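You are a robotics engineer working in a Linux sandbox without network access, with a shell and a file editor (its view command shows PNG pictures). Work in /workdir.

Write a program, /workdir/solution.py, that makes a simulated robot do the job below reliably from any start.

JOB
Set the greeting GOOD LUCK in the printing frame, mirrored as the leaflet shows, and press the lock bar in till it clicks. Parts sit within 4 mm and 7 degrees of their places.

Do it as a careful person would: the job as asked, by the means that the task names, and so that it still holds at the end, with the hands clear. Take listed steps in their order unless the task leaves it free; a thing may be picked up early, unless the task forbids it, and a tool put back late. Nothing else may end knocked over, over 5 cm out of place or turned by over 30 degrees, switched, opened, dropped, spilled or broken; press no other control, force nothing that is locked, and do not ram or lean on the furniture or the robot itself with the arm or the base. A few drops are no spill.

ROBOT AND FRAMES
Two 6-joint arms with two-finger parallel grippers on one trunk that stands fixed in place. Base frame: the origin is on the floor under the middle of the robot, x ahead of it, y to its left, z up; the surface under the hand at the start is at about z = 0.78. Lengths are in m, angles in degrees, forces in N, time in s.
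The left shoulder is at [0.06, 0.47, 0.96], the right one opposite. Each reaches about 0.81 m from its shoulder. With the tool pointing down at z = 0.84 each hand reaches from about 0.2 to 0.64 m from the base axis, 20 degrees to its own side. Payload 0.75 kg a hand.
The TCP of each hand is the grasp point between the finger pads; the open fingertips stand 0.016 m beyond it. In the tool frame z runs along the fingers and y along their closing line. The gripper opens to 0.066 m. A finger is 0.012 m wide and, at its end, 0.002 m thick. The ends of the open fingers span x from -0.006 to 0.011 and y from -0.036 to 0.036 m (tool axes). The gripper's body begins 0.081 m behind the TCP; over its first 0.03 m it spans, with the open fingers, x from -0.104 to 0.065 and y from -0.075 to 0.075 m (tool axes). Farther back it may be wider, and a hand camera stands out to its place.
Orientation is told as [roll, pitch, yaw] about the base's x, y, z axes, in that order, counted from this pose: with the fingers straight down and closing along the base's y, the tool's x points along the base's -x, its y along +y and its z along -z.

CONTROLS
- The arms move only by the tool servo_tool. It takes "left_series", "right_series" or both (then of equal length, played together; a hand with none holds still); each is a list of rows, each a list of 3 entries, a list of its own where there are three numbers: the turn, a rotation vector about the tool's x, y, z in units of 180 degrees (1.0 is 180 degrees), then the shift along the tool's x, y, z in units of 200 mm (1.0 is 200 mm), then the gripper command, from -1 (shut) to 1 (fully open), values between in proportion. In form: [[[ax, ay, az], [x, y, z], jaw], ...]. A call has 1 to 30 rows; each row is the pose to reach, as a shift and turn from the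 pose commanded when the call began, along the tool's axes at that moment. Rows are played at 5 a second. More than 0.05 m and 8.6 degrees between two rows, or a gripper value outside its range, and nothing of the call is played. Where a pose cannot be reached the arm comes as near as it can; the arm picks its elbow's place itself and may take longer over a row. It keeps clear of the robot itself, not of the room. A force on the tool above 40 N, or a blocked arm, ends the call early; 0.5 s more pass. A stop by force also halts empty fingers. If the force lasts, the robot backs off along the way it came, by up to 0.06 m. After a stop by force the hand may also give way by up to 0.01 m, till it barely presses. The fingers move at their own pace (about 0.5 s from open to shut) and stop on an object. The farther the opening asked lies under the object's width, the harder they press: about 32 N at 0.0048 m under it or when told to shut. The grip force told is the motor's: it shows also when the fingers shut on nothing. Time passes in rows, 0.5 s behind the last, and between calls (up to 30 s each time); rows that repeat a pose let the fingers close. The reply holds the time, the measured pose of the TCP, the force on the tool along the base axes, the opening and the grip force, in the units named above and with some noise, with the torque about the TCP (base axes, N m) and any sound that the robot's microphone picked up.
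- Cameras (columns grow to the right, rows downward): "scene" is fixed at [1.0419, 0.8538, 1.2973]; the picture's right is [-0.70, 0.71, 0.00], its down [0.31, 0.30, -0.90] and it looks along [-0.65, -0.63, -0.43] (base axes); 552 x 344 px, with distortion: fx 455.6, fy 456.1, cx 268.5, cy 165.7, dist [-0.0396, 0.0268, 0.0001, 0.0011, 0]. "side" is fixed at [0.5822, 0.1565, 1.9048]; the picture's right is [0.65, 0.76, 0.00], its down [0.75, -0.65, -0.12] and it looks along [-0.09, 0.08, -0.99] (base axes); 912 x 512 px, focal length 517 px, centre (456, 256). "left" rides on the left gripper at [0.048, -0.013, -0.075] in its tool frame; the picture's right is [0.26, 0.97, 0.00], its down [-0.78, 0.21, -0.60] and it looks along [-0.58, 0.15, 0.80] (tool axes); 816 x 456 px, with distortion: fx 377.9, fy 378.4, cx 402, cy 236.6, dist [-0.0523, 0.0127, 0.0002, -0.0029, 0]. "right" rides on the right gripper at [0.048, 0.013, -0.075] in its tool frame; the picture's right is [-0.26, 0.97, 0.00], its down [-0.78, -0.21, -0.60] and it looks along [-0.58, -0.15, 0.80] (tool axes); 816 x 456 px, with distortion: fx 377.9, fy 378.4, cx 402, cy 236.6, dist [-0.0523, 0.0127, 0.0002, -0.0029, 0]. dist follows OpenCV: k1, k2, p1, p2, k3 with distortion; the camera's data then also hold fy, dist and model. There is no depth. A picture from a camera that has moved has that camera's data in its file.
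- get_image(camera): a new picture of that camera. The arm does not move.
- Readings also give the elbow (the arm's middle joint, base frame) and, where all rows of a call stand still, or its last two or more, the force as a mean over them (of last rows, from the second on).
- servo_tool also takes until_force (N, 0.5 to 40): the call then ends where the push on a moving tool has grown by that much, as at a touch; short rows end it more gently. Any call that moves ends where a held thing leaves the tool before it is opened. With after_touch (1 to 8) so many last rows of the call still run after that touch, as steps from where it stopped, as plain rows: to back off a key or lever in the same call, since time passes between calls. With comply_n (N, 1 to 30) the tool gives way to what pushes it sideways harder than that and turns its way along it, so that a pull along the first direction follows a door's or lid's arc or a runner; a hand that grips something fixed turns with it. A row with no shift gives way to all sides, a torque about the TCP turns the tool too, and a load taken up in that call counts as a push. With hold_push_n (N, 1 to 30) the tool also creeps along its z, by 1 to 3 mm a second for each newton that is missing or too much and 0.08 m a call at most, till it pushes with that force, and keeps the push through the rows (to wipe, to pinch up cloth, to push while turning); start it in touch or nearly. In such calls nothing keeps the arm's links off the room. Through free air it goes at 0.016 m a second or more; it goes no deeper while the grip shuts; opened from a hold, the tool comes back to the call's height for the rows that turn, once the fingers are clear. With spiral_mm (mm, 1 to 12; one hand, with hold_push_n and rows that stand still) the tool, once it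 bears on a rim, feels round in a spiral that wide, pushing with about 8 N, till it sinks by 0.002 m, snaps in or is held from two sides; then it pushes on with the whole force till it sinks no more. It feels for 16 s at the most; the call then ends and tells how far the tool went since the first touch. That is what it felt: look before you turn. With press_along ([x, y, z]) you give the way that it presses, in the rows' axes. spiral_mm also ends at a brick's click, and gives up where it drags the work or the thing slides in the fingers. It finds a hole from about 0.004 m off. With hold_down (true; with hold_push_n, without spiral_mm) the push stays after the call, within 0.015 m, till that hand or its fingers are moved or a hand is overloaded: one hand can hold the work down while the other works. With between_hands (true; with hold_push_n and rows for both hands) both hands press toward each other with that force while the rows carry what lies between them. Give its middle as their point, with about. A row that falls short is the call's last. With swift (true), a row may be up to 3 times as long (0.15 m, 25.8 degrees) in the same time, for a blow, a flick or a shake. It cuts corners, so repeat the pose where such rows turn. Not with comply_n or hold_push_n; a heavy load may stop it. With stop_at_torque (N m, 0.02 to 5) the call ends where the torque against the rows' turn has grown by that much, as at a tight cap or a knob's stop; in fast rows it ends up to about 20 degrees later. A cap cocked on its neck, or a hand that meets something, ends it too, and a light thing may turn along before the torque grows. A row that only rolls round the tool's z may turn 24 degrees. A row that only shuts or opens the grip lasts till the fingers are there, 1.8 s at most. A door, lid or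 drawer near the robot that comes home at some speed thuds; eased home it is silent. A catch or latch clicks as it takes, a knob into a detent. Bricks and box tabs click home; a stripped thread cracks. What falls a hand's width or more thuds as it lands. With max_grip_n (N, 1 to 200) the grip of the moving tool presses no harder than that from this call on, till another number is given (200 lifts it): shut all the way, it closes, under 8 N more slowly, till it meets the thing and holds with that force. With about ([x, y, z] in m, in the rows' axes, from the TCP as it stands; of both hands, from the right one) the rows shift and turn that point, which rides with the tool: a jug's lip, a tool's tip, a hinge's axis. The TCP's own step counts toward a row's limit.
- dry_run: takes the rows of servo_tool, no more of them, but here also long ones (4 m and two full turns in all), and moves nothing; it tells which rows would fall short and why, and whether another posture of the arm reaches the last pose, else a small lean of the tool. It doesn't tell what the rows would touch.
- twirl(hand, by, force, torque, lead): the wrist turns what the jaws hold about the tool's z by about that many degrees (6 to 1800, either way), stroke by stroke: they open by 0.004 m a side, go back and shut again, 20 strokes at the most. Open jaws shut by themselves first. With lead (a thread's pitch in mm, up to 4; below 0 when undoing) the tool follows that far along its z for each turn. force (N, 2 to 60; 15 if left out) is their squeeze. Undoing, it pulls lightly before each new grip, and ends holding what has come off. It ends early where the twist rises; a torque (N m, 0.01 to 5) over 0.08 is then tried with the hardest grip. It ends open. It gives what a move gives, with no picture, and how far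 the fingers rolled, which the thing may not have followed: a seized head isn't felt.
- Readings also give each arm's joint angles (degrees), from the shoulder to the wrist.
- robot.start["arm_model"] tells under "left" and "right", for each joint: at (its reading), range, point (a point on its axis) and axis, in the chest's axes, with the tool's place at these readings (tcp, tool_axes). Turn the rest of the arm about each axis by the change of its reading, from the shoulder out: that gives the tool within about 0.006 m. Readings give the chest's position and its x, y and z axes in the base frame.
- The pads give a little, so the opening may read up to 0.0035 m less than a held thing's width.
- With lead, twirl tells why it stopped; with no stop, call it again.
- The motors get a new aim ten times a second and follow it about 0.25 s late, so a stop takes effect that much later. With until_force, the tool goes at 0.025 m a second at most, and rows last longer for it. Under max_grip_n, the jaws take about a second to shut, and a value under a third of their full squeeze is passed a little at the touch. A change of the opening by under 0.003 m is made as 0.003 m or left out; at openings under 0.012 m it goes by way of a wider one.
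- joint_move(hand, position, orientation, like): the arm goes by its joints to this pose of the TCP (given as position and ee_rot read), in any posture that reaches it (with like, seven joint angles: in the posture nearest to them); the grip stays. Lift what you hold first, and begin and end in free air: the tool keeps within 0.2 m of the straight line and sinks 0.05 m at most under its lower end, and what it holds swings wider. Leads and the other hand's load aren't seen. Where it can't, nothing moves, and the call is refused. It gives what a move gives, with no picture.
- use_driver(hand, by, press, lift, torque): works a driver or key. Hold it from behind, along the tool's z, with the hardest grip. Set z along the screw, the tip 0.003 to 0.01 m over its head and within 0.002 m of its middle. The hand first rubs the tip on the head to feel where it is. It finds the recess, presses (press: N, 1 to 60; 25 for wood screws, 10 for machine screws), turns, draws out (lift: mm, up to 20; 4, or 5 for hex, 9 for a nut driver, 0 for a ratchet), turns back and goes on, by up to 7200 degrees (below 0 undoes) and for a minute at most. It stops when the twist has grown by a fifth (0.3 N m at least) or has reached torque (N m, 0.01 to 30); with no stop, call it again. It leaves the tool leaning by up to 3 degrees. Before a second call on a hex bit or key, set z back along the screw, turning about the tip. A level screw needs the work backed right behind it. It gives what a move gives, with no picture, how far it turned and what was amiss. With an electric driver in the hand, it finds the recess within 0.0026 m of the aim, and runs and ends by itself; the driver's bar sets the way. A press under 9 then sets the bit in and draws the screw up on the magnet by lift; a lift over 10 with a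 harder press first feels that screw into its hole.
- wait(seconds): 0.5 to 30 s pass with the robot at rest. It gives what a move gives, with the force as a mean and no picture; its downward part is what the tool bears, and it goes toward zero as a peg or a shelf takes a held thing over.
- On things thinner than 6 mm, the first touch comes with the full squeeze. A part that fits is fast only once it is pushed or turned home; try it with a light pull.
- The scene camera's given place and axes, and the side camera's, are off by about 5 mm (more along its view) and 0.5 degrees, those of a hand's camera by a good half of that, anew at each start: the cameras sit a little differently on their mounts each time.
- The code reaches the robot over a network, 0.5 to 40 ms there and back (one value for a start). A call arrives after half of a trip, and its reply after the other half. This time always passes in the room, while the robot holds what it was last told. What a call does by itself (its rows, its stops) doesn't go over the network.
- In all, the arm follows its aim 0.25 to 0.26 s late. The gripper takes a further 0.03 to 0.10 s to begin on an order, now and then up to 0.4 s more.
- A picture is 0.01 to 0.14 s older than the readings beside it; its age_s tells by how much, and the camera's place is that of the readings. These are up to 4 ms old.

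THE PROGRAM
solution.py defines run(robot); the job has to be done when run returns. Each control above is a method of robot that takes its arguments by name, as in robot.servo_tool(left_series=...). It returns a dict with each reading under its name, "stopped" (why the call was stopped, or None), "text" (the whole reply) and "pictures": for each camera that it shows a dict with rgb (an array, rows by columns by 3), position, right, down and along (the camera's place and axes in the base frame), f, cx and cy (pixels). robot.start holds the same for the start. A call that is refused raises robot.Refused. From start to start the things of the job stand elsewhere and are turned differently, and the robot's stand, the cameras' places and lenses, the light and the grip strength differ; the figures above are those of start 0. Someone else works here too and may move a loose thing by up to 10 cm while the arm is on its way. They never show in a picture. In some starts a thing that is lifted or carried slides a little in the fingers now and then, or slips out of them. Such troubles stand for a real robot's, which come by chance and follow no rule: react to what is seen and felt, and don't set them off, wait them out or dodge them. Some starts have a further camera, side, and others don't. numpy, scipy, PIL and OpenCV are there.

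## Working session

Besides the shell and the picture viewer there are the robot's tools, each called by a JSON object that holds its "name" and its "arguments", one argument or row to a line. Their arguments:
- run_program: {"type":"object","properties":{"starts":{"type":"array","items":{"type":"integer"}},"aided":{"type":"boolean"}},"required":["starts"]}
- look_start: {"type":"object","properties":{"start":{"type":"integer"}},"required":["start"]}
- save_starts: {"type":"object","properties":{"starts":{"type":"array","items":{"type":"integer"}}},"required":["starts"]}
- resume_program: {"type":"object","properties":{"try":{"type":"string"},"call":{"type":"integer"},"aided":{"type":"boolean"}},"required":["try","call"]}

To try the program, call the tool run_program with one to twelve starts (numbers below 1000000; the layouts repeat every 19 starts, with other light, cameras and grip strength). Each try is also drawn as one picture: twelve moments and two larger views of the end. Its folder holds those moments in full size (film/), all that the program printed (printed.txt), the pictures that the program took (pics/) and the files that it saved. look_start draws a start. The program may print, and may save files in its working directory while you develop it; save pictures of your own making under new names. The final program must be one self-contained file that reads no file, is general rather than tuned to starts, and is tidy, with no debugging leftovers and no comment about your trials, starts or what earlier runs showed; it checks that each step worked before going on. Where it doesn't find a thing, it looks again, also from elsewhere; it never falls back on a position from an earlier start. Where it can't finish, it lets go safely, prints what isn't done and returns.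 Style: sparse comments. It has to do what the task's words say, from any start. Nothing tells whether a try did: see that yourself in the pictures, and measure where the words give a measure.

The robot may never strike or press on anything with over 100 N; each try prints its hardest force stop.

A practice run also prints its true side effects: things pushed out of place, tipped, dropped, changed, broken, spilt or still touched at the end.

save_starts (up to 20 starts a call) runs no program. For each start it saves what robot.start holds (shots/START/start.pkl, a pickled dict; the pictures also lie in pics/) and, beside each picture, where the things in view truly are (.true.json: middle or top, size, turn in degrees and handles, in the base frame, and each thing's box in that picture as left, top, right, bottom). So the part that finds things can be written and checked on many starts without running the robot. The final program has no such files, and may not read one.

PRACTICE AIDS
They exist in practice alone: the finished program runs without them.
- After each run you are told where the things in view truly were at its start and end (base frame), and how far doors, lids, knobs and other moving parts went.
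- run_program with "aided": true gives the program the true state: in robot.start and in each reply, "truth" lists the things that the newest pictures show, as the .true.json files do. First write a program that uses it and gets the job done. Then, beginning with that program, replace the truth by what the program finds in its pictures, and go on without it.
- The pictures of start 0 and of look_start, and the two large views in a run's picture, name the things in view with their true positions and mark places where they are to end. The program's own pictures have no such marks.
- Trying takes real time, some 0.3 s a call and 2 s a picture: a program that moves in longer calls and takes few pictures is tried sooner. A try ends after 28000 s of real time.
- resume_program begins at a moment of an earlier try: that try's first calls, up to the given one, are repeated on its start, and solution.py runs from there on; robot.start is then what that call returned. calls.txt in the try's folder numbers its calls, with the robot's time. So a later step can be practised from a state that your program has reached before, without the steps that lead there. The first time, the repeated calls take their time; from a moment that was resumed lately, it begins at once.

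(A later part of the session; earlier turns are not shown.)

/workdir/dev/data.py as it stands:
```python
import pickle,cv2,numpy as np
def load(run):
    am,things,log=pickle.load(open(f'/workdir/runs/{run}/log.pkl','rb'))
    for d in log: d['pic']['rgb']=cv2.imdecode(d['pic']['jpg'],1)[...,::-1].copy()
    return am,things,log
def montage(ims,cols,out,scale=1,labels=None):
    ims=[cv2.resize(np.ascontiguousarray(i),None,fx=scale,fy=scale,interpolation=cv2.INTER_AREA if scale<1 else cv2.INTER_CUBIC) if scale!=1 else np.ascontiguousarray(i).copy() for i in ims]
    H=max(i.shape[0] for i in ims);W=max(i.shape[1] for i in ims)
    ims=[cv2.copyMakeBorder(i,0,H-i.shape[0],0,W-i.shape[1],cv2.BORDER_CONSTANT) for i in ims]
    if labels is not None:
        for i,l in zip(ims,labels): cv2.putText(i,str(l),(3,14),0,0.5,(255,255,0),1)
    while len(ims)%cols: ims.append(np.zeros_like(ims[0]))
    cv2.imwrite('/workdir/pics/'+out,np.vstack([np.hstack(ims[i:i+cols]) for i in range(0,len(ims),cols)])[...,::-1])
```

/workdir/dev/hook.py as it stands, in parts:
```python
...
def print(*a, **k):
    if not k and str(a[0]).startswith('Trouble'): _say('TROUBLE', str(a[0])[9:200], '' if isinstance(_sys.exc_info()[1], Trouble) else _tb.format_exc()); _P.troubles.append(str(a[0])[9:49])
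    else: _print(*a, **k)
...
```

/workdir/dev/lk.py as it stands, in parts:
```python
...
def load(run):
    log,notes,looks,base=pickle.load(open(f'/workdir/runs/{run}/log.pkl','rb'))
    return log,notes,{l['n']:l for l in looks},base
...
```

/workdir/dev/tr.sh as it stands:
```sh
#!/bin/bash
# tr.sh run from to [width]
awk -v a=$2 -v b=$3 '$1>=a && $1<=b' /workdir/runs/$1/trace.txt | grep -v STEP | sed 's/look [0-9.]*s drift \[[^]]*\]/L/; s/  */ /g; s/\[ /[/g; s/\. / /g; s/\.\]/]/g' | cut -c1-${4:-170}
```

{"name": "run_program", "arguments": {
  "starts": [122,123,124,125,126,127,128,129,130,133]
}}

```text
start 122: the program ran to its end; ended at 706 s after 357 calls; force stops 0; side effects: none; picture: runs/023_start122/film.png
truly, at the start (base frame, m): printing frame middle [0.513, -0.057, 0.796], turned -82.0 degrees; letter g block middle [0.414, -0.148, 0.801], turned 132.0 degrees; letter o block middle [0.522, -0.335, 0.795], turned 91.0 degrees; letter o block middle [0.435, 0.107, 0.801], turned 88.0 degrees; letter d block middle [0.38, -0.001, 0.801], turned -155.0 degrees; letter l block middle [0.42, -0.053, 0.801], turned -3.0 degrees; letter u block middle [0.431, -0.204, 0.801], turned -50.0 degrees; letter c block middle [0.477, -0.204, 0.801], turned -153.0 degrees; letter k block middle [0.353, -0.367, 0.795], turned -164.0 degrees; spacer bar middle [0.341, -0.271, 0.797], turned -92.0 degrees; lock bar middle [0.296, -0.217, 0.798], turned -76.0 degrees; letter q block middle [0.337, 0.053, 0.801], turned -98.0 degrees; letter t block middle [0.401, 0.053, 0.801], turned -83.0 degrees; project board middle [0.397, -0.1, 0.784], turned -90.0 degrees; letter p block middle [0.465, -0.313, 0.801], turned -88.0 degrees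; card offcut middle [0.616, 0.037, 0.783], its own corners [[0.628, 0.081, 0.783], [0.572, 0.025, 0.783], [0.604, -0.007, 0.783], [0.66, 0.05, 0.783]], 100% lying open
truly, at the end (base frame, m): printing frame middle [0.481, -0.075, 0.797], turned -107.0 degrees; letter g block middle [0.5, -0.117, 0.806], turned -107.0 degrees; letter o block middle [0.513, -0.073, 0.806], turned 73.0 degrees; letter o block middle [0.506, -0.095, 0.806], turned 73.0 degrees; letter d block middle [0.52, -0.051, 0.806], turned -107.0 degrees; letter l block middle [0.46, -0.106, 0.806], turned -107.0 degrees; letter u block middle [0.466, -0.086, 0.806], turned -107.0 degrees; letter c block middle [0.473, -0.064, 0.806], turned -107.0 degrees; letter k block middle [0.48, -0.041, 0.806], turned -107.0 degrees; spacer bar middle [0.49, -0.078, 0.802], turned -107.0 degrees; lock bar middle [0.449, -0.066, 0.805], turned -107.0 degrees; leaflet middle [0.402, 0.384, 0.913], turned -90.0 degrees; letter p block middle [0.465, -0.313, 0.801], turned -88.0 degrees
GOOD LUCK is set and the lock has clicked.
cpu 129 calls 358 pics 82 0 []

start 123: the program ran to its end; ended at 821 s after 375 calls; force stops 0; side effects: none; picture: runs/023_start123/film.png
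truly, at the start (base frame, m): printing frame middle [0.407, 0.05, 0.797], turned -76.0 degrees; letter g block middle [0.38, -0.157, 0.801], turned 174.0 degrees; letter o block middle [0.36, 0.159, 0.801], turned 144.0 degrees; letter o block middle [0.375, 0.336, 0.801], turned 153.0 degrees; letter d block middle [0.379, -0.05, 0.801], turned -168.0 degrees; letter l block middle [0.422, 0.196, 0.801], turned -47.0 degrees; letter u block middle [0.486, 0.194, 0.792], turned 162.0 degrees; letter c block middle [0.257, 0.303, 0.801], turned -75.0 degrees; letter k block middle [0.355, -0.108, 0.801], turned -38.0 degrees; spacer bar middle [0.279, 0.161, 0.797], turned 12.0 degrees; lock bar middle [0.286, 0.026, 0.8], turned -91.0 degrees; letter p block middle [0.431, -0.121, 0.801], turned -86.0 degrees; letter t block middle [0.356, 0.243, 0.801], turned -81.0 degrees; letter q block middle [0.292, 0.241, 0.801], turned -96.0 degrees; project board middle [0.356, 0.09, 0.784], turned -88.0 degrees; card offcut middle [0.566, 0.237, 0.783], its own corners [[0.578, 0.281, 0.783], [0.522, 0.225, 0.783], [0.554, 0.193, 0.783], [0.61, 0.25, 0.783]], 100% lying open
truly, at the end (base frame, m): printing frame middle [0.414, 0.05, 0.797], turned -77.0 degrees; letter g block middle [0.451, 0.024, 0.806], turned -77.0 degrees; letter o block middle [0.446, 0.046, 0.806], turned -77.0 degrees; letter o block middle [0.441, 0.068, 0.806], turned -77.0 degrees; letter d block middle [0.436, 0.09, 0.806], turned -77.0 degrees; letter l block middle [0.411, 0.013, 0.806], turned -77.0 degrees; letter u block middle [0.406, 0.034, 0.806], turned -77.0 degrees; letter c block middle [0.401, 0.057, 0.806], turned -77.0 degrees; letter k block middle [0.396, 0.08, 0.806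], turned -77.0 degrees; spacer bar middle [0.424, 0.052, 0.802], turned -77.0 degrees; lock bar middle [0.381, 0.043, 0.805], turned -77.0 degrees; letter q block middle [0.292, 0.241, 0.801], turned -96.0 degrees; leaflet middle [0.352, 0.626, 0.913], turned -84.0 degrees; letter t block middle [0.356, 0.243, 0.801], turned -81.0 degrees
GOOD LUCK is set and the lock has clicked.
cpu 182 calls 376 pics 97 3 ['there is no way to move the spacer']

start 124: the program ran to its end; ended at 979 s after 469 calls; force stops 0; side effects: none; picture: runs/023_start124/film.png
truly, at the start (base frame, m): printing frame middle [0.465, 0.059, 0.796], turned 102.0 degrees; letter g block middle [0.265, -0.142, 0.801], turned -11.0 degrees; letter o block middle [0.48, -0.206, 0.791], turned 150.0 degrees; letter o block middle [0.367, -0.048, 0.801], turned -73.0 degrees; letter d block middle [0.485, 0.172, 0.791], turned -43.0 degrees; letter l block middle [0.411, 0.194, 0.801], turned -8.0 degrees; letter u block middle [0.36, 0.054, 0.801], turned 83.0 degrees; letter c block middle [0.456, 0.228, 0.801], turned 22.0 degrees; letter k block middle [0.483, -0.097, 0.792], turned 152.0 degrees; spacer bar middle [0.272, 0.269, 0.797], turned -175.0 degrees; lock bar middle [0.323, -0.075, 0.798], turned 101.0 degrees; letter q block middle [0.287, 0.203, 0.801], turned -98.0 degrees; letter t block middle [0.351, 0.203, 0.801], turned -83.0 degrees; project board middle [0.347, 0.05, 0.784], turned -90.0 degrees; letter p block middle [0.415, -0.163, 0.801], turned -88.0 degrees; card offcut middle [0.566, 0.187, 0.783], its own corners [[0.578, 0.231, 0.783], [0.522, 0.175, 0.783], [0.554, 0.143, 0.783], [0.61, 0.2, 0.783]], 100% lying open
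truly, at the end (base frame, m): printing frame middle [0.419, 0.069, 0.797], turned 126.0 degrees; letter g block middle [0.374, 0.079, 0.806], turned 126.0 degrees; letter o block middle [0.402, 0.041, 0.806], turned -54.0 degrees; letter o block middle [0.388, 0.06, 0.806], turned -54.0 degrees; letter d block middle [0.415, 0.023, 0.806], turned 126.0 degrees; letter l block middle [0.407, 0.104, 0.806], turned 126.0 degrees; letter u block middle [0.42, 0.087, 0.806], turned 126.0 degrees; letter c block middle [0.433, 0.069, 0.806], turned 126.0 degrees; letter k block middle [0.447, 0.05, 0.806], turned 126.0 degrees; spacer bar middle [0.412, 0.063, 0.802], turned -54.0 degrees; lock bar middle [0.446, 0.089, 0.805], turned -54.0 degrees; leaflet middle [0.36, 0.546, 0.913], turned -93.0 degrees; letter q block middle [0.287, 0.203, 0.801], turned -98.0 degrees; letter t block middle [0.351, 0.203, 0.801], turned -83.0 degrees; letter p block middle [0.415, -0.163, 0.801], turned -88.0 degrees
truly, parts that move: heat tool switch slides from 0 (shut) to 12 (open) mm: -0 at the start, -0 to -0 on the way, -0 at the end
GOOD LUCK is set and the lock has clicked.
cpu 195 calls 470 pics 118 1 ['the lock is not where it was']

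start 125: the program ran to its end; ended at 632 s after 315 calls; force stops 0; side effects: none; picture: runs/023_start125/film.png
truly, at the start (base frame, m): printing frame middle [0.434, 0.119, 0.797], turned 56.0 degrees; letter g block middle [0.364, -0.004, 0.801], turned -130.0 degrees; letter o block middle [0.362, -0.149, 0.801], turned 152.0 degrees; letter o block middle [0.311, 0.291, 0.801], turned 104.0 degrees; letter d block middle [0.365, -0.085, 0.801], turned 10.0 degrees; letter l block middle [0.323, 0.331, 0.801], turned 170.0 degrees; letter u block middle [0.331, 0.184, 0.801], turned 172.0 degrees; letter c block middle [0.384, 0.317, 0.801], turned 69.0 degrees; letter k block middle [0.455, -0.063, 0.801], turned -27.0 degrees; spacer bar middle [0.279, 0.152, 0.797], turned -89.0 degrees; lock bar middle [0.273, -0.162, 0.798], turned 113.0 degrees; project board middle [0.35, 0.089, 0.784], turned -91.0 degrees; letter t block middle [0.358, 0.242, 0.801], turned -84.0 degrees; letter q block middle [0.294, 0.243, 0.801], turned -99.0 degrees; letter p block middle [0.413, -0.126, 0.801], turned -89.0 degrees; card offcut middle [0.566, 0.237, 0.783], its own corners [[0.578, 0.281, 0.783], [0.522, 0.225, 0.783], [0.554, 0.193, 0.783], [0.61, 0.25, 0.783]], 100% lying open
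truly, at the end (base frame, m): printing frame middle [0.407, 0.132, 0.797], turned 46.0 degrees; letter g block middle [0.41, 0.178, 0.806], turned 46.0 degrees; letter o block middle [0.377, 0.144, 0.806], turned -135.0 degrees; letter o block middle [0.393, 0.161, 0.806], turned 45.0 degrees; letter d block middle [0.361, 0.129, 0.806], turned 46.0 degrees; letter l block middle [0.44, 0.15, 0.806], turned 46.0 degrees; letter u block middle [0.425, 0.134, 0.806], turned 45.0 degrees; letter c block middle [0.409, 0.118, 0.806], turned 45.0 degrees; letter k block middle [0.392, 0.101, 0.806], turned 45.0 degrees; spacer bar middle [0.401, 0.139, 0.802], turned -135.0 degrees; lock bar middle [0.431, 0.108, 0.805], turned -135.0 degrees; letter q block middle [0.293, 0.243, 0.801], turned -99.0 degrees; leaflet middle [0.37, 0.627, 0.913], turned -86.0 degrees; letter t block middle [0.357, 0.242, 0.801], turned -84.0 degrees
truly, parts that move: spray button slides from 0 (shut) to 6 (open) mm: -0 at the start, -0 to -0 on the way, -0 at the end
GOOD LUCK is set and the lock has clicked.
cpu 126 calls 316 pics 76 0 []

start 126: the program ran to its end; ended at 673 s after 319 calls; force stops 0; side effects: none; picture: runs/023_start126/film.png
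truly, at the start (base frame, m): printing frame middle [0.409, 0.054, 0.797], turned -89.0 degrees; letter g block middle [0.401, -0.044, 0.801], turned 137.0 degrees; letter o block middle [0.347, -0.175, 0.801], turned -32.0 degrees; letter o block middle [0.341, -0.058, 0.801], turned -162.0 degrees; letter d block middle [0.306, -0.006, 0.801], turned 6.0 degrees; letter l block middle [0.432, 0.282, 0.801], turned 3.0 degrees; letter u block middle [0.292, 0.225, 0.801], turned -97.0 degrees; letter c block middle [0.485, 0.162, 0.801], turned -9.0 degrees; letter k block middle [0.502, -0.099, 0.801], turned 58.0 degrees; spacer bar middle [0.396, 0.143, 0.797], turned -7.0 degrees; lock bar middle [0.512, 0.072, 0.796], turned -118.0 degrees; letter q block middle [0.333, 0.203, 0.801], turned -97.0 degrees; letter t block middle [0.397, 0.203, 0.801], turned -82.0 degrees; project board middle [0.396, 0.05, 0.784], turned -89.0 degrees; letter p block middle [0.467, -0.162, 0.801], turned -87.0 degrees; card offcut middle [0.616, 0.187, 0.783], its own corners [[0.628, 0.231, 0.783], [0.572, 0.175, 0.783], [0.604, 0.143, 0.783], [0.66, 0.2, 0.783]], 100% lying open
truly, at the end (base frame, m): printing frame middle [0.413, 0.05, 0.797], turned -89.0 degrees; letter g block middle [0.443, 0.016, 0.806], turned -89.0 degrees; letter o block middle [0.443, 0.062, 0.806], turned -89.0 degrees; letter o block middle [0.443, 0.039, 0.806], turned -89.0 degrees; letter d block middle [0.443, 0.084, 0.806], turned -89.0 degrees; letter l block middle [0.402, 0.014, 0.806], turned -89.0 degrees; letter u block middle [0.402, 0.036, 0.806], turned -89.0 degrees; letter c block middle [0.402, 0.058, 0.806], turned -89.0 degrees; letter k block middle [0.401, 0.082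, 0.806], turned -89.0 degrees; spacer bar middle [0.422, 0.049, 0.802], turned -89.0 degrees; lock bar middle [0.379, 0.05, 0.805], turned 90.0 degrees; leaflet middle [0.395, 0.537, 0.913], turned -93.0 degrees; letter q block middle [0.333, 0.202, 0.801], turned -97.0 degrees; letter t block middle [0.397, 0.203, 0.801], turned -82.0 degrees
GOOD LUCK is set and the lock has clicked.
cpu 132 calls 320 pics 77 0 []

start 127: the program ran to its end; ended at 970 s after 454 calls; force stops 0; side effects: none; picture: runs/023_start127/film.png
truly, at the start (base frame, m): printing frame middle [0.382, 0.043, 0.797], turned -91.0 degrees; letter g block middle [0.308, -0.155, 0.801], turned 24.0 degrees; letter o block middle [0.477, -0.086, 0.793], turned 59.0 degrees; letter o block middle [0.489, 0.133, 0.793], turned -85.0 degrees; letter d block middle [0.264, -0.174, 0.801], turned -72.0 degrees; letter l block middle [0.305, 0.292, 0.801], turned -96.0 degrees; letter u block middle [0.485, 0.263, 0.793], turned 101.0 degrees; letter c block middle [0.244, 0.267, 0.801], turned 96.0 degrees; letter k block middle [0.421, 0.15, 0.801], turned -91.0 degrees; spacer bar middle [0.317, 0.134, 0.797], turned 13.0 degrees; lock bar middle [0.278, -0.015, 0.798], turned -118.0 degrees; letter p block middle [0.411, -0.171, 0.801], turned -89.0 degrees; project board middle [0.347, 0.044, 0.784], turned -91.0 degrees; letter q block middle [0.29, 0.198, 0.801], turned -99.0 degrees; letter t block middle [0.354, 0.196, 0.801], turned -84.0 degrees; paper towel middle [0.62, -0.154, 0.784], its own corners [[0.525, -0.076, 0.785], [0.512, -0.213, 0.784], [0.716, -0.232, 0.785], [0.729, -0.095, 0.787]], 100% lying open
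truly, at the end (base frame, m): printing frame middle [0.386, 0.04, 0.797], turned -91.0 degrees; letter g block middle [0.415, 0.005, 0.806], turned -91.0 degrees; letter o block middle [0.416, 0.028, 0.806], turned 89.0 degrees; letter o block middle [0.416, 0.051, 0.806], turned -91.0 degrees; letter d block middle [0.417, 0.074, 0.806], turned -91.0 degrees; letter l block middle [0.374, 0.005, 0.806], turned -91.0 degrees; letter u block middle [0.374, 0.026, 0.806], turned -91.0 degrees; letter c block middle [0.375, 0.049, 0.806], turned -91.0 degrees; letter k block middle [0.376, 0.073, 0.806], turned -91.0 degrees; spacer bar middle [0.395, 0.04, 0.802], turned 89.0 degrees; lock bar middle [0.352, 0.041, 0.805], turned -91.0 degrees; leaflet middle [0.34, 0.565, 0.913], turned -92.0 degrees; letter q block middle [0.29, 0.198, 0.801], turned -99.0 degrees; letter t block middle [0.354, 0.196, 0.801], turned -84.0 degrees; letter p block middle [0.411, -0.171, 0.801], turned -89.0 degrees
GOOD LUCK is set and the lock has clicked.
cpu 202 calls 455 pics 110 0 []

start 128: the program ran to its end; ended at 1383 s after 586 calls; force stops 0; side effects: none; picture: runs/023_start128/film.png
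truly, at the start (base frame, m): printing frame middle [0.378, -0.068, 0.797], turned -89.0 degrees; letter g block middle [0.45, -0.172, 0.801], turned -175.0 degrees; letter o block middle [0.255, -0.224, 0.801], turned -89.0 degrees; letter o block middle [0.327, 0.037, 0.801], turned 112.0 degrees; letter d block middle [0.391, -0.161, 0.801], turned -26.0 degrees; letter l block middle [0.386, 0.171, 0.801], turned 165.0 degrees; letter u block middle [0.444, 0.198, 0.795], turned -114.0 degrees; letter c block middle [0.478, 0.101, 0.791], turned -86.0 degrees; letter k block middle [0.253, -0.268, 0.801], turned 112.0 degrees; spacer bar middle [0.275, -0.036, 0.797], turned 87.0 degrees; lock bar middle [0.326, -0.295, 0.798], turned 108.0 degrees; letter p block middle [0.416, -0.28, 0.801], turned -87.0 degrees; letter q block middle [0.279, 0.082, 0.801], turned -97.0 degrees; letter t block middle [0.343, 0.084, 0.801], turned -82.0 degrees; project board middle [0.343, -0.069, 0.784], turned -89.0 degrees; palette tile middle [0.6, -0.445, 0.783], turned -93.0 degrees
truly, at the end (base frame, m): printing frame middle [0.378, -0.069, 0.797], turned -89.0 degrees; letter g block middle [0.409, -0.102, 0.806], turned -89.0 degrees; letter o block middle [0.408, -0.056, 0.806], turned 91.0 degrees; letter o block middle [0.408, -0.079, 0.806], turned 91.0 degrees; letter d block middle [0.407, -0.034, 0.806], turned -89.0 degrees; letter l block middle [0.368, -0.105, 0.806], turned -89.0 degrees; letter u block middle [0.367, -0.083, 0.806], turned -89.0 degrees; letter c block middle [0.367, -0.06, 0.806], turned -89.0 degrees; letter k block middle [0.366, -0.036, 0.806], turned -89.0 degrees; spacer bar middle [0.387, -0.068, 0.802], turned -89.0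 degrees; lock bar middle [0.344, -0.069, 0.805], turned -89.0 degrees; leaflet middle [0.357, 0.446, 0.913], turned -94.0 degrees; letter p block middle [0.416, -0.281, 0.801], turned -87.0 degrees; letter q block middle [0.279, 0.082, 0.801], turned -97.0 degrees
GOOD LUCK is set and the lock has clicked.
cpu 321 calls 587 pics 168 1 ['the L is not where it was']

start 129: the program ran to its end; ended at 803 s after 394 calls; force stops 1, the hardest at 40 N; side effects: none; picture: runs/023_start129/film.png
truly, at the start (base frame, m): printing frame middle [0.502, 0.028, 0.797], turned 92.0 degrees; letter g block middle [0.453, -0.082, 0.801], turned -52.0 degrees; letter o block middle [0.308, -0.2, 0.801], turned 7.0 degrees; letter o block middle [0.506, 0.132, 0.801], turned -60.0 degrees; letter d block middle [0.534, -0.195, 0.793], turned 101.0 degrees; letter l block middle [0.43, 0.245, 0.801], turned 122.0 degrees; letter u block middle [0.336, 0.066, 0.801], turned -108.0 degrees; letter c block middle [0.388, 0.088, 0.801], turned -22.0 degrees; letter k block middle [0.511, -0.121, 0.801], turned 116.0 degrees; spacer bar middle [0.302, 0.222, 0.797], turned 91.0 degrees; lock bar middle [0.478, 0.201, 0.798], turned 167.0 degrees; letter q block middle [0.34, 0.19, 0.801], turned -97.0 degrees; letter p block middle [0.473, -0.174, 0.801], turned -87.0 degrees; letter t block middle [0.404, 0.191, 0.801], turned -82.0 degrees; project board middle [0.402, 0.038, 0.784], turned -89.0 degrees
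truly, at the end (base frame, m): printing frame middle [0.456, 0.044, 0.797], turned 82.0 degrees; letter g block middle [0.43, 0.082, 0.806], turned 82.0 degrees; letter o block middle [0.424, 0.036, 0.806], turned -98.0 degrees; letter o block middle [0.427, 0.059, 0.806], turned -98.0 degrees; letter d block middle [0.421, 0.014, 0.806], turned 82.0 degrees; letter l block middle [0.472, 0.078, 0.806], turned 82.0 degrees; letter u block middle [0.469, 0.056, 0.806], turned 82.0 degrees; letter c block middle [0.466, 0.034, 0.806], turned 82.0 degrees; letter k block middle [0.463, 0.01, 0.806], turned 82.0 degrees; spacer bar middle [0.446, 0.045, 0.802], turned -98.0 degrees; lock bar middle [0.489, 0.039, 0.805], turned 82.0 degrees; leaflet middle [0.411, 0.529, 0.913], turned -85.0 degrees; letter q block middle [0.34, 0.19, 0.801], turned -97.0 degrees; letter t block middle [0.404, 0.191, 0.801], turned -82.0 degrees
GOOD LUCK is set and the lock has clicked.
cpu 167 calls 395 pics 96 1 ['the left arm was stopped: stopped in row']

start 130: the program ran to its end; ended at 742 s after 368 calls; force stops 0; side effects: none; picture: runs/023_start130/film.png
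truly, at the start (base frame, m): printing frame middle [0.482, 0.032, 0.797], turned -91.0 degrees; letter g block middle [0.466, 0.151, 0.801], turned -41.0 degrees; letter o block middle [0.486, -0.071, 0.801], turned 35.0 degrees; letter o block middle [0.518, 0.143, 0.797], turned -47.0 degrees; letter d block middle [0.344, -0.025, 0.801], turned 29.0 degrees; letter l block middle [0.297, 0.289, 0.801], turned -37.0 degrees; letter u block middle [0.537, 0.251, 0.793], turned 60.0 degrees; letter c block middle [0.303, 0.137, 0.801], turned 180.0 degrees; letter k block middle [0.338, 0.037, 0.801], turned 114.0 degrees; spacer bar middle [0.387, -0.021, 0.797], turned -96.0 degrees; lock bar middle [0.533, -0.168, 0.791], turned -99.0 degrees; letter p block middle [0.459, -0.167, 0.801], turned -89.0 degrees; letter q block middle [0.338, 0.201, 0.801], turned -99.0 degrees; letter t block middle [0.402, 0.2, 0.801], turned -84.0 degrees; project board middle [0.395, 0.047, 0.784], turned -91.0 degrees; paper towel middle [0.67, -0.154, 0.784], its own corners [[0.575, -0.076, 0.785], [0.562, -0.213, 0.784], [0.766, -0.232, 0.785], [0.779, -0.095, 0.787]], 100% lying open
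truly, at the end (base frame, m): printing frame middle [0.461, 0.057, 0.797], turned -69.0 degrees; letter g block middle [0.502, 0.036, 0.806], turned -69.0 degrees; letter o block middle [0.493, 0.057, 0.806], turned -68.0 degrees; letter o block middle [0.485, 0.078, 0.806], turned -68.0 degrees; letter d block middle [0.477, 0.1, 0.806], turned -68.0 degrees; letter l block middle [0.464, 0.02, 0.806], turned -68.0 degrees; letter u block middle [0.456, 0.04, 0.806], turned -68.0 degrees; letter c block middle [0.447, 0.061, 0.806], turned -68.0 degrees; letter k block middle [0.439, 0.083, 0.806], turned -68.0 degrees; spacer bar middle [0.47, 0.06, 0.802], turned -68.0 degrees; lock bar middle [0.43, 0.044, 0.805], turned -68.0 degrees; leaflet middle [0.411, 0.584, 0.913], turned -83.0 degrees; letter q block middle [0.338, 0.201, 0.801], turned -99.0 degrees; letter t block middle [0.402, 0.2, 0.801], turned -84.0 degrees
truly, parts that move: spray button slides from 0 (shut) to 6 (open) mm: -0 at the start, -0 to -0 on the way, -0 at the end
GOOD LUCK is set and the lock has clicked.
cpu 140 calls 369 pics 89 0 []

start 133: the program ran to its end; ended at 959 s after 444 calls; force stops 0; side effects: none; picture: runs/023_start133/film.png
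truly, at the start (base frame, m): printing frame middle [0.382, 0.0, 0.797], turned -90.0 degrees; letter g block middle [0.265, -0.238, 0.801], turned 112.0 degrees; letter o block middle [0.364, -0.151, 0.801], turned 165.0 degrees; letter o block middle [0.266, 0.006, 0.801], turned 129.0 degrees; letter d block middle [0.486, 0.024, 0.791], turned 0.0 degrees; letter l block middle [0.278, 0.08, 0.801], turned -152.0 degrees; letter u block middle [0.366, 0.117, 0.801], turned -89.0 degrees; letter c block middle [0.344, 0.232, 0.801], turned 72.0 degrees; letter k block middle [0.277, -0.111, 0.801], turned -147.0 degrees; spacer bar middle [0.473, 0.104, 0.788], turned 93.0 degrees; lock bar middle [0.462, -0.092, 0.797], turned 178.0 degrees; letter t block middle [0.351, 0.153, 0.801], turned -83.0 degrees; letter q block middle [0.287, 0.153, 0.801], turned -98.0 degrees; letter p block middle [0.415, -0.213, 0.801], turned -88.0 degrees; project board middle [0.347, 0.0, 0.784], turned -90.0 degrees; card offcut middle [0.566, 0.137, 0.783], its own corners [[0.578, 0.181, 0.783], [0.522, 0.125, 0.783], [0.554, 0.093, 0.783], [0.61, 0.15, 0.783]], 100% lying open
truly, at the end (base frame, m): printing frame middle [0.386, -0.001, 0.797], turned -91.0 degrees; letter g block middle [0.416, -0.035, 0.806], turned -91.0 degrees; letter o block middle [0.417, 0.01, 0.806], turned -91.0 degrees; letter o block middle [0.416, -0.013, 0.806], turned 89.0 degrees; letter d block middle [0.417, 0.033, 0.806], turned -91.0 degrees; letter l block middle [0.374, -0.036, 0.806], turned -91.0 degrees; letter u block middle [0.375, -0.015, 0.806], turned -91.0 degrees; letter c block middle [0.375, 0.008, 0.806], turned -91.0 degrees; letter k block middle [0.376, 0.033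, 0.806], turned -91.0 degrees; spacer bar middle [0.396, -0.001, 0.802], turned 89.0 degrees; lock bar middle [0.353, 0.0, 0.805], turned 89.0 degrees; leaflet middle [0.352, 0.508, 0.913], turned -93.0 degrees; letter q block middle [0.287, 0.153, 0.801], turned -98.0 degrees; letter t block middle [0.351, 0.153, 0.801], turned -83.0 degrees; letter p block middle [0.415, -0.213, 0.801], turned -88.0 degrees
GOOD LUCK is set and the lock has clicked.
cpu 171 calls 445 pics 111 2 ['the L is not where it was', 'the right arm was stopped: stopped in ro']
```

```bash
cd /workdir/dev; cat > ov.sh <<'E'
#!/bin/bash
# ov.sh run [from to]: overview
awk -v a=${2:-0} -v b=${3:-99999} '$1>=a && $1<=b' /workdir/runs/$1/trace.txt | grep -E 'stock|plan|TROUBLE|SHIFT' | awk '{ if ($3=="stock") {s=""; for(i=7;i<=NF;i++) if ($i ~ /^block/) s=s" "$i; print $1,"stock",$5,$6,s} else {$2=""; print} }' | sed 's/  */ /g; s/\[ /[/g; s/\.[0-9]//g; s/\. / /g; s/plan [0-9]*s //; s/axis /a/; s/lean //' | cut -c1-130
E
chmod +x ov.sh; ./ov.sh 023_start123 | head -24; echo; ./ov.sh 023_start128; echo; n=$(grep TROUBLE ../runs/023_start129/trace.txt | awk '{print $1}'); ./tr.sh 023_start129 $((n-12)) $((n+3)) 200
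```

```text
68 stock 26 @377,92,200 block(485,198,13
68 G right a1 22 -> 22 [382 -155 800] -> [447 27 804] SLOT
89 O left a1 8 -> 8 [360 161 800] -> [441 50 804] SLOT
107 O left a1 8 -> 8 [373 338 799] -> [435 72 804] SLOT
123 D right a0 8 -> 8 [380 -48 799] -> [330 1 799] stage
141 D left a1 1 -> 1 [330 1 799] -> [430 93 804] SLOT
161 spacer left a1 1 -> 1 [279 162 796] -> [418 55 801] SLOT
190 TROUBLE there is no way to move the spacer
203 stock 5 @421,56,120 block(486,198,13
203 TROUBLE there is no way to move the spacer
217 stock 5 @421,56,120 block(486,198,13
217 TROUBLE there is no way to move the spacer
231 stock 5 @421,56,120 block(486,198,13
231 L left a1 8 -> 8 [422 199 799] -> [410 15 804] SLOT
258 stock 5 @486,198,40 
258 U left a1 5 -> 1 [485 197 792] -> [432 205 800] stage
272 U left a1 45 -> 45 [431 204 800] -> [432 205 799] stage
289 U left a1 1 -> 1 [432 204 799] -> [404 34 804] SLOT
306 C left a1 1 -> 1 [255 305 799] -> [399 58 804] SLOT
324 K left a1 23 -> 23 [358 -107 799] -> [393 81 804] SLOT
345 lock left a0 1 -> 1 [287 27 794] -> [383 45 799] SLOT

68 stock 26 @366,-69,200 block(480,101,14
69 G right a1 1 -> 1 [452 -171 800] -> [411 -101 805 ] SLOT
86 O right a1 8 -> 8 [329 37 800] -> [411 -78 804] SLOT
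102 O right a1 1 -> 1 [257 -224 800] -> [410 -56 804] SLOT
122 D right a1 1 -> 1 [393 -162 799] -> [410 -34 804] SLOT
140 spacer right a1 1 -> 1 [276 -36 796] -> [390 -68 802 ] SLOT
171 L left a0 7 -> 8 [388 171 800] -> [264 -21 799] stage
187 L right a1 1 -> 1 [264 -20 799] -> [371 -104 804] SLOT
190 TROUBLE the L is not where it was
207 stock 5 @266,-21,120 block(480,101,14
207 L right a1 1 -> 1 [280 35 799] -> [371 -104 804] SLOT
225 U left a1 23 -> 53 [446 198 795 ] -> [265 -71 799] stage
241 U right a1 1 -> 1 [266 -73 799] -> [370 -84 804] SLOT
272 stock 5 @480,101,40 block(480,102,12
272 block left a1 45 -> 45 [480 101 792] -> [263 28 799] stage
298 stock 5 @264,27,40 
341 stock 18 @366,-69,250 block(264,28,20 block(555,182,8
354 stock 5 @264,28,40 block(555,182,8
364 stock 4 @555,182,40 
374 stock 5 @479,167,40 
388 stock 5 @543,-137,40 
431 stock 18 @366,-69,250 block(263,28,20
443 stock 5 @263,28,40 block(264,28,19
443 block left a1 45 -> 45 [263 27 798] -> [340 150 799] stage
468 stock 5 @339,151,40 
469 C left a2 1 -> 1 [335 149 800] -> [263 28 799] stage
485 C right a1 45 -> 45 [262 29 800 ] -> [264 -21 799] stage
503 C right a1 1 -> 1 [266 -20 799] -> [370 -60 804] SLOT
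520 K right a1 1 -> 1 [255 -269 799] -> [369 -36 804] SLOT
540 lock right a0 45 -> 45 [323 -297 798] -> [348 -189 794] stage
556 lock right a0 1 -> 1 [347 -187 794] -> [350 -68 799] SLOT

 331 678 grip 66.0 -> 66.0 F 0
 332 678 L | lock [0.1 0 -0.1 0.1 -0 0.2] s0.93/123
 332 678 plan 0.0s lock left axis 0 lean 8 -> 8 [460.3 160.5 794.5] -> [479.1 39.3 799.4] SLOT
 335 687 L | lock [0.1 0.2 0.1 1.3 -0.7 0.4] s0.90/132
 336 689 line 13 [-0.2 -0.1 0.2 -0.1 0.2 -0.3] F [-0 0 3]
 337 691 line 18 [0.1 -0.4 0.7 -0.1 0.2 -0.4] F [0 -1 2]
 338 692 grip 0.0 -> 27.3 F 30
 339 693 line 32 [0.3 -0 -1.2 0.2 -0 -0.4] F [3 -2 -4]
 341 696 L | frame [-0.3 -0.3 0 0 0 -0 ] s0.91/51 | held [-0.3 -0.1 -0.6 0.3 -2.8 -0.3] s0.80/95 | slot [-2.3 -5.5 35.6 -2.7 0.7 -0.1]
 342 698 line 9 [5 -4 47.7 -3 -3.2 0 ] F [-20 22 8]
 342 699 TEXT stopped in row 2 (left hand): the force on the tool passed its limit at 40 N (the readings are from after the stop); the commanded pose is now the measured one
 343 699 TROUBLE the left arm was stopped: stopped in row 2 (left hand): the force on the tool passed its limit at 40 N (the readings are from after the stop); the commanded pose is now the measured o
 343 699 RECOVER [[484.2 39 875.7]]
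 344 700 line 0 [0.1 0.2 0.1 0 -0 -0.1] F [-25 27 -3]
```

```bash
cd /workdir/dev; export OMP_NUM_THREADS=1; ./tr.sh 023_start129 344 365 160 | grep -v stock; echo; ./tr.sh 023_start123 172 191 160; python3 lk.py 023_start129 341; cp ../pics/m.png ../pics/m1.png; python3 - <<'E'
import pickle,numpy as np
log,notes,looks,base=pickle.load(open('/workdir/runs/023_start129/log.pkl','rb'))
for k in range(338,347):
    r=log[k][2];print(k,log[k][0],r['left_position'],r['left_joint angles'],r['left_force'],r['left_torque'],r['left_elbow'])
print(r['right_position'],r['right_elbow'])
E
```

```text
 344 700 line 0 [0.1 0.2 0.1 0 -0 -0.1] F [-25 27 -3]
 347 703 L | held [-0 -0 -0.1 -0 0 -0.1] s0.84/95
 348 706 line 23 [-1.4 0.6 -1.8 0.4 0.1 -0.3] F [-4 3 2]
 349 708 line 6 [-0.7 0.5 0.7 0.1 0.1 -0.3] F [-3 2 4]
 350 709 grip 36.5 -> 37.2 F 0
 351 710 line 32 [0.6 0.8 -1 0.1 0 0.1] F [1 -0 -4]
 352 711 grip 66.0 -> 66.0 F 0
 353 711 L | lock [-0 0.5 -0 0 0 -0.6] s0.78/126

 172 400 line 2 uv [-0.1 0.6 1.2 0.2 -0 0.3] F [-8 -3 0]
 173 403 line 17 uv [-0.9 -0.3 -2 -0 0.3 0.1] F [-0 0 2]
 174 406 line 9 uv [-0.3 1.8 -1.3 0.1 -0 -0.1] F [7 4 9]
 175 406 L | held [0.2 -0 -0.1 0.1 0 0 ] s0.96/50 | slot [0.5 -9.7 0.2 -0 -0.2 0.2]
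 176 408 grip 19.5 -> 19.7 F 0
 177 410 line 32 uv [-0.3 0.6 -1 -0.2 0.2 -0.1] F [2 0 -3]
 178 411 grip 66.0 -> 66.0 F 0
 179 411 L | fr [0.5 1.7 0 ] | spacer [-2.3 -1.8 0.1 0 -0 -0.2] s1.00/45 | slot [0.6 -14.1 -0 0.1 0 0.2]
 181 414 L | spacer [0 -0.4 -0.1 -0.1 0.1 -0.1] s1.00/49 | slot [0.8 -14.1 -0 -0 -0 0.2]
 182 416 line 14 uv [0.1 0.3 0.9 0 -0.2 0.1] F [2 -0 3]
 183 418 line 19 uv [0.4 0.4 0.5 -0 -0.1 0.2] F [1 0 2]
 184 419 grip 53.2 -> 53.0 F 0
 185 420 line 5 uv [0.2 0.6 -0.7 -0 0 -0 ] F [-9 -4 1]
 186 421 grip 40.7 -> 42.2 F 3
 187 422 grip 49.7 -> 50.0 F 0
 188 424 line 32 uv [-0.4 1.2 -1.4 -0.2 0.2 -0 ] F [-1 0 -5]
 189 424 grip 66.0 -> 66.0 F 0
 190 424 L | spacer [0 0.6 5.4 6.4 1.8 0.4] s0.88/43 | slot [-0.6 -0.2 5.3 -0.1 6.6 0.5]
 190 424 TROUBLE there is no way to move the spacer 
 190 424 RECOVER [[421 55.8 807.1]]
 191 428 line 33 [1.6 0.7 0.7 -0.2 -0.1 -0.1] F [-1 0 -4]
338 servo_tool [0.4681, 0.151, 0.8207] [40.9, 37.9, 0.0, 80.4, -9.0, 55.6, 67.0] [-0.9, -0.3, 3.9] [-0.04, 0.09, 0.06] [0.2349, 0.3189, 1.1599]
339 servo_tool [0.4686, 0.1508, 0.8514] [40.9, 35.3, 0.0, 78.7, -8.8, 60.0, 65.9] [2.6, -2.3, -3.9] [-0.04, -0.1, -0.02] [0.228, 0.325, 1.1699]
340 servo_tool [0.4934, 0.0253, 0.8614] [47.0, 59.2, 0.0, 31.7, -4.1, 79.8, 37.8] [-5.1, 4.6, -0.9] [0.09, 0.02, 0.01] [0.2558, 0.2591, 1.062]Traceback (most recent call last):
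  File "<stdin>", line 4, in <module>
KeyError: 'left_position'
```

```bash
cd /workdir/dev; export OMP_NUM_THREADS=1; ./ov.sh 023_start129 332 400; python3 - <<'E'
import pickle,numpy as np,glob
rows=[]
for f in sorted(glob.glob('/workdir/runs/02[123]_*/log.pkl')):
    log=pickle.load(open(f,'rb'))[0]
    for k,(n,kw,r) in enumerate(log):
        if n=='servo_tool' and 'refused' not in r:
            h='left' if 'left_series' in kw else 'right'
            rows.append((r[h+'_joint angles'][3],np.linalg.norm(r[h+'_force'][:2]),r[h+'_position'][2],bool(r['stopped'] and 'force' in r['stopped'])))
rows=np.array(rows,float);np.save('elb.npy',rows)
for a in (20,26,28,30,32,34,36,40,45,50,60,80):
    m=(rows[:,0]>=a)&(rows[:,0]<a+(2 if 20<a<36 else 5));x=rows[m,1]
    if len(x): print(a,len(x),np.percentile(x,[50,90,99,100]).round(),int(rows[m,3].sum()))
E
```

```text
332 lock left a0 8 -> 8 [460 160 794] -> [479 39 799] SLOT
343 TROUBLE the left arm was stopped: stopped in row 2 (left hand): the force on the tool passed its limit at 40 N (the readings a
366 stock 5 @484,39,120 block(615,331,17
366 lock left a0 8 -> 8 [459 161 794] -> [478 39 799] SLOT
20 1 [11. 11. 11. 11.] 0
26 3 [10. 15. 16. 16.] 0
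28 4 [5. 6. 6. 6.] 0
30 14 [11. 14. 17. 18.] 0
32 14 [10. 14. 15. 15.] 0
34 28 [10. 16. 17. 18.] 0
36 119 [11. 15. 18. 19.] 0
40 223 [ 8. 15. 18. 19.] 0
45 495 [ 6. 14. 16. 18.] 0
50 633 [ 6. 13. 16. 16.] 0
60 842 [ 5. 11. 13. 15.] 0
80 659 [ 4.  9. 11. 13.] 0
```

```bash
cd /workdir/dev; export OMP_NUM_THREADS=1; python3 - <<'E'
import pickle,numpy as np
log,notes,looks,base=pickle.load(open('/workdir/runs/023_start129/log.pkl','rb'))
for k in [*range(340,347),*range(373,384)]:
    r=log[k][2]
    if 'left_position' in r: print(k,log[k][0][:5],r['left_position'],r['left_joint angles'],r['left_force'],r['left_torque'],r['left_elbow'])
print(log[342][2]['text'][:700]);print(np.round([np.r_[np.array(x[0])*180,np.array(x[1])*200] for x in log[342][1]['left_series']],2))
print(log[340][2]['right_position'],log[340][2]['right_elbow'])
E
grep -m1 stock ../runs/023_start129/trace.txt | cut -c1-200
```

```text
340 servo [0.4934, 0.0253, 0.8614] [47.0, 59.2, 0.0, 31.7, -4.1, 79.8, 37.8] [-5.1, 4.6, -0.9] [0.09, 0.02, 0.01] [0.2558, 0.2591, 1.062]
342 servo [0.5002, 0.0213, 0.9013] [46.5, 62.6, 0.0, 17.5, -3.1, 88.6, 36.7] [-20.3, 21.6, 8.5] [-0.04, -0.12, 0.03] [0.2619, 0.2569, 1.045]
343 servo [0.4942, 0.0281, 0.8929] [46.4, 62.8, 0.0, 18.3, -2.9, 90.6, 36.6] [-21.8, 22.1, -4.2] [-0.12, -0.05, -0.08] [0.263, 0.257, 1.0441]
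344 servo [0.4943, 0.0283, 0.893] [46.4, 62.9, 0.0, 18.0, -2.9, 90.7, 36.5] [-24.9, 26.6, -2.8] [-0.09, -0.1, 0.01] [0.2629, 0.2571, 1.0431]
345 joint [0.4942, 0.0284, 0.8939] [46.4, 62.7, 0.0, 18.4, -2.9, 90.6, 36.5] [-6.2, 6.5, -2.3] [-0.07, -0.08, 0.01] [0.2628, 0.257, 1.045]
346 servo [0.4725, 0.1503, 0.8522] [38.3, 34.8, 0.0, 79.4, -1.5, 57.8, 15.3] [7.4, -5.7, -3.3] [-0.02, 0.0, -0.02] [0.233, 0.3339, 1.1721]
373 servo [0.4924, 0.0253, 0.8606] [47.2, 59.3, 0.0, 31.5, -4.4, 80.0, 38.2] [-8.7, 10.4, -1.0] [-0.17, -0.03, 0.03] [0.2559, 0.2578, 1.062]
375 servo [0.4926, 0.0255, 0.8493] [47.2, 59.7, 0.0, 32.9, -4.5, 78.4, 38.4] [1.3, -1.9, 1.2] [0.0, 0.08, 0.01] [0.2562, 0.2582, 1.0601]
376 servo [0.4935, 0.0249, 0.8506] [47.2, 60.0, 0.0, 32.1, -4.5, 78.7, 38.2] [-2.9, 3.6, -0.3] [-0.02, -0.04, 0.01] [0.2569, 0.2572, 1.058]
377 servo [0.494, 0.0237, 0.8591] [47.2, 59.7, 0.0, 31.1, -4.6, 79.6, 38.2] [-1.9, 2.1, -2.7] [-0.11, -0.06, 0.04] [0.256, 0.258, 1.06]
378 servo [0.4928, 0.0255, 0.8367] [47.2, 60.4, 0.0, 34.1, -4.7, 76.8, 38.5] [-6.7, 7.3, 0.5] [0.04, -0.09, -0.08] [0.257, 0.257, 1.0571]
379 servo [0.4874, 0.0272, 0.8376] [47.5, 58.0, 0.0, 38.5, -4.8, 74.5, 39.1] [13.3, -12.8, -2.7] [0.11, 0.02, 0.02] [0.2531, 0.2588, 1.068]
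380 servo [0.4875, 0.0309, 0.8359] [45.9, 53.5, 0.0, 47.9, -0.5, 66.3, 37.3] [-0.4, 1.9, 1.1] [-0.04, 0.04, -0.02] [0.2519, 0.271, 1.091]
381 servo [0.4877, 0.0291, 0.8271] [47.3, 57.5, 0.0, 41.6, -4.7, 71.4, 39.3] [7.4, -6.5, 4.5] [0.31, 0.24, 0.07] [0.2531, 0.2609, 1.0711]
383 servo [0.4874, 0.0295, 0.8265] [47.3, 57.5, 0.0, 41.6, -4.6, 71.6, 39.1] [5.7, -5.8, 14.1] [0.25, 0.16, 0.05] [0.2531, 0.2609, 1.0711]
time_s: 698.1
left_position: [0.5002, 0.0213, 0.9013]
left_ee_rot: [-4.4, -11.0, -9.2]
left_force: [-20.3, 21.6, 8.5]
left_torque: [-0.04, -0.12, 0.03]
left_width: 0.0273
left_finger_force: 30.5
left_joint angles: [46.5, 62.6, 0.0, 17.5, -3.1, 88.6, 36.7]
left_elbow: [0.2619, 0.2569, 1.045]
right_position: [0.2126, -0.3994, 1.1004]
right_ee_rot: [-0.2, -2.7, 0.8]
right_force: [-0.1, -0.3, -0.5]
right_torque: [0.03, 0.03, -0.02]
right_width: 0.066
right_finger_force: 0.1
right_joint angles: [26.4, -37.0, 0.0, 114.6, -1.4, 100.1, 25.3]
right_elbow: [-0.059, -0.5289, 1.2351]
left joints allow a turn about the tool's z of: [210.0, -130.0]
chest position: [0.0001, 0.0003, 0.96]
chest axes: [[1.0,
[[-0.09  1.36  0.01 -1.9   2.94  4.88]
 [-0.31  2.28  0.07 -2.18  3.12  8.14]
 [-0.41  2.65  0.12 -1.93  3.5   9.44]
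 [-0.41  2.65  0.12 -1.93  3.5   9.44]]
[0.2126, -0.3994, 1.1004] [-0.059, -0.5289, 1.2351]
  67   189 stock 52s 26 @413,39,200 board(393,39,5 T0) frame(493,30,14 T0) spacer(291,223,17 T0) lock(467,197,18 T90) Q(330,191,20 T0) U(326,67,20 T0) O(496,133,20 T0) O(299,-200,20 T0) K(502,-120,20 
```

```bash
cd /workdir/dev; export OMP_NUM_THREADS=1; grep -E '^ +(203|217|231) .*stock' ../runs/023_start123/trace.txt | grep -oE 'spacer\([^)]*\)'; cat t40.py; python3 lk.py 023_start123 181 190
```

```text
spacer(421,56,26 T6)
spacer(421,56,25 T4)
spacer(421,56,23 T1)
import sys,sol as S,numpy as np,cv2,lk
from data import montage
se,sk=S.search,S.seek;ims=[]
def search(v,n,c,t,*a,**k):
    r=se(v,n,c,t,*a,**k);print('  search',n,'%.2f'%r[1],S.support(v,r[0],a[1]));ims.append(lk.draw(v[0],[r[0]]));return r
def seek(v,b,o,t):
    if b.name=='spacer': print('seek',S.support(v,b,o));ims.append(lk.draw(v[0],[b]))
    return sk(v,b,o,t)
S.search,S.seek=search,seek
exec(open('t39.py').read().replace('from sol import *','from sol import *;search=seek=None'))
montage(ims[:4],2,'m.png',1,list('1234'))
```

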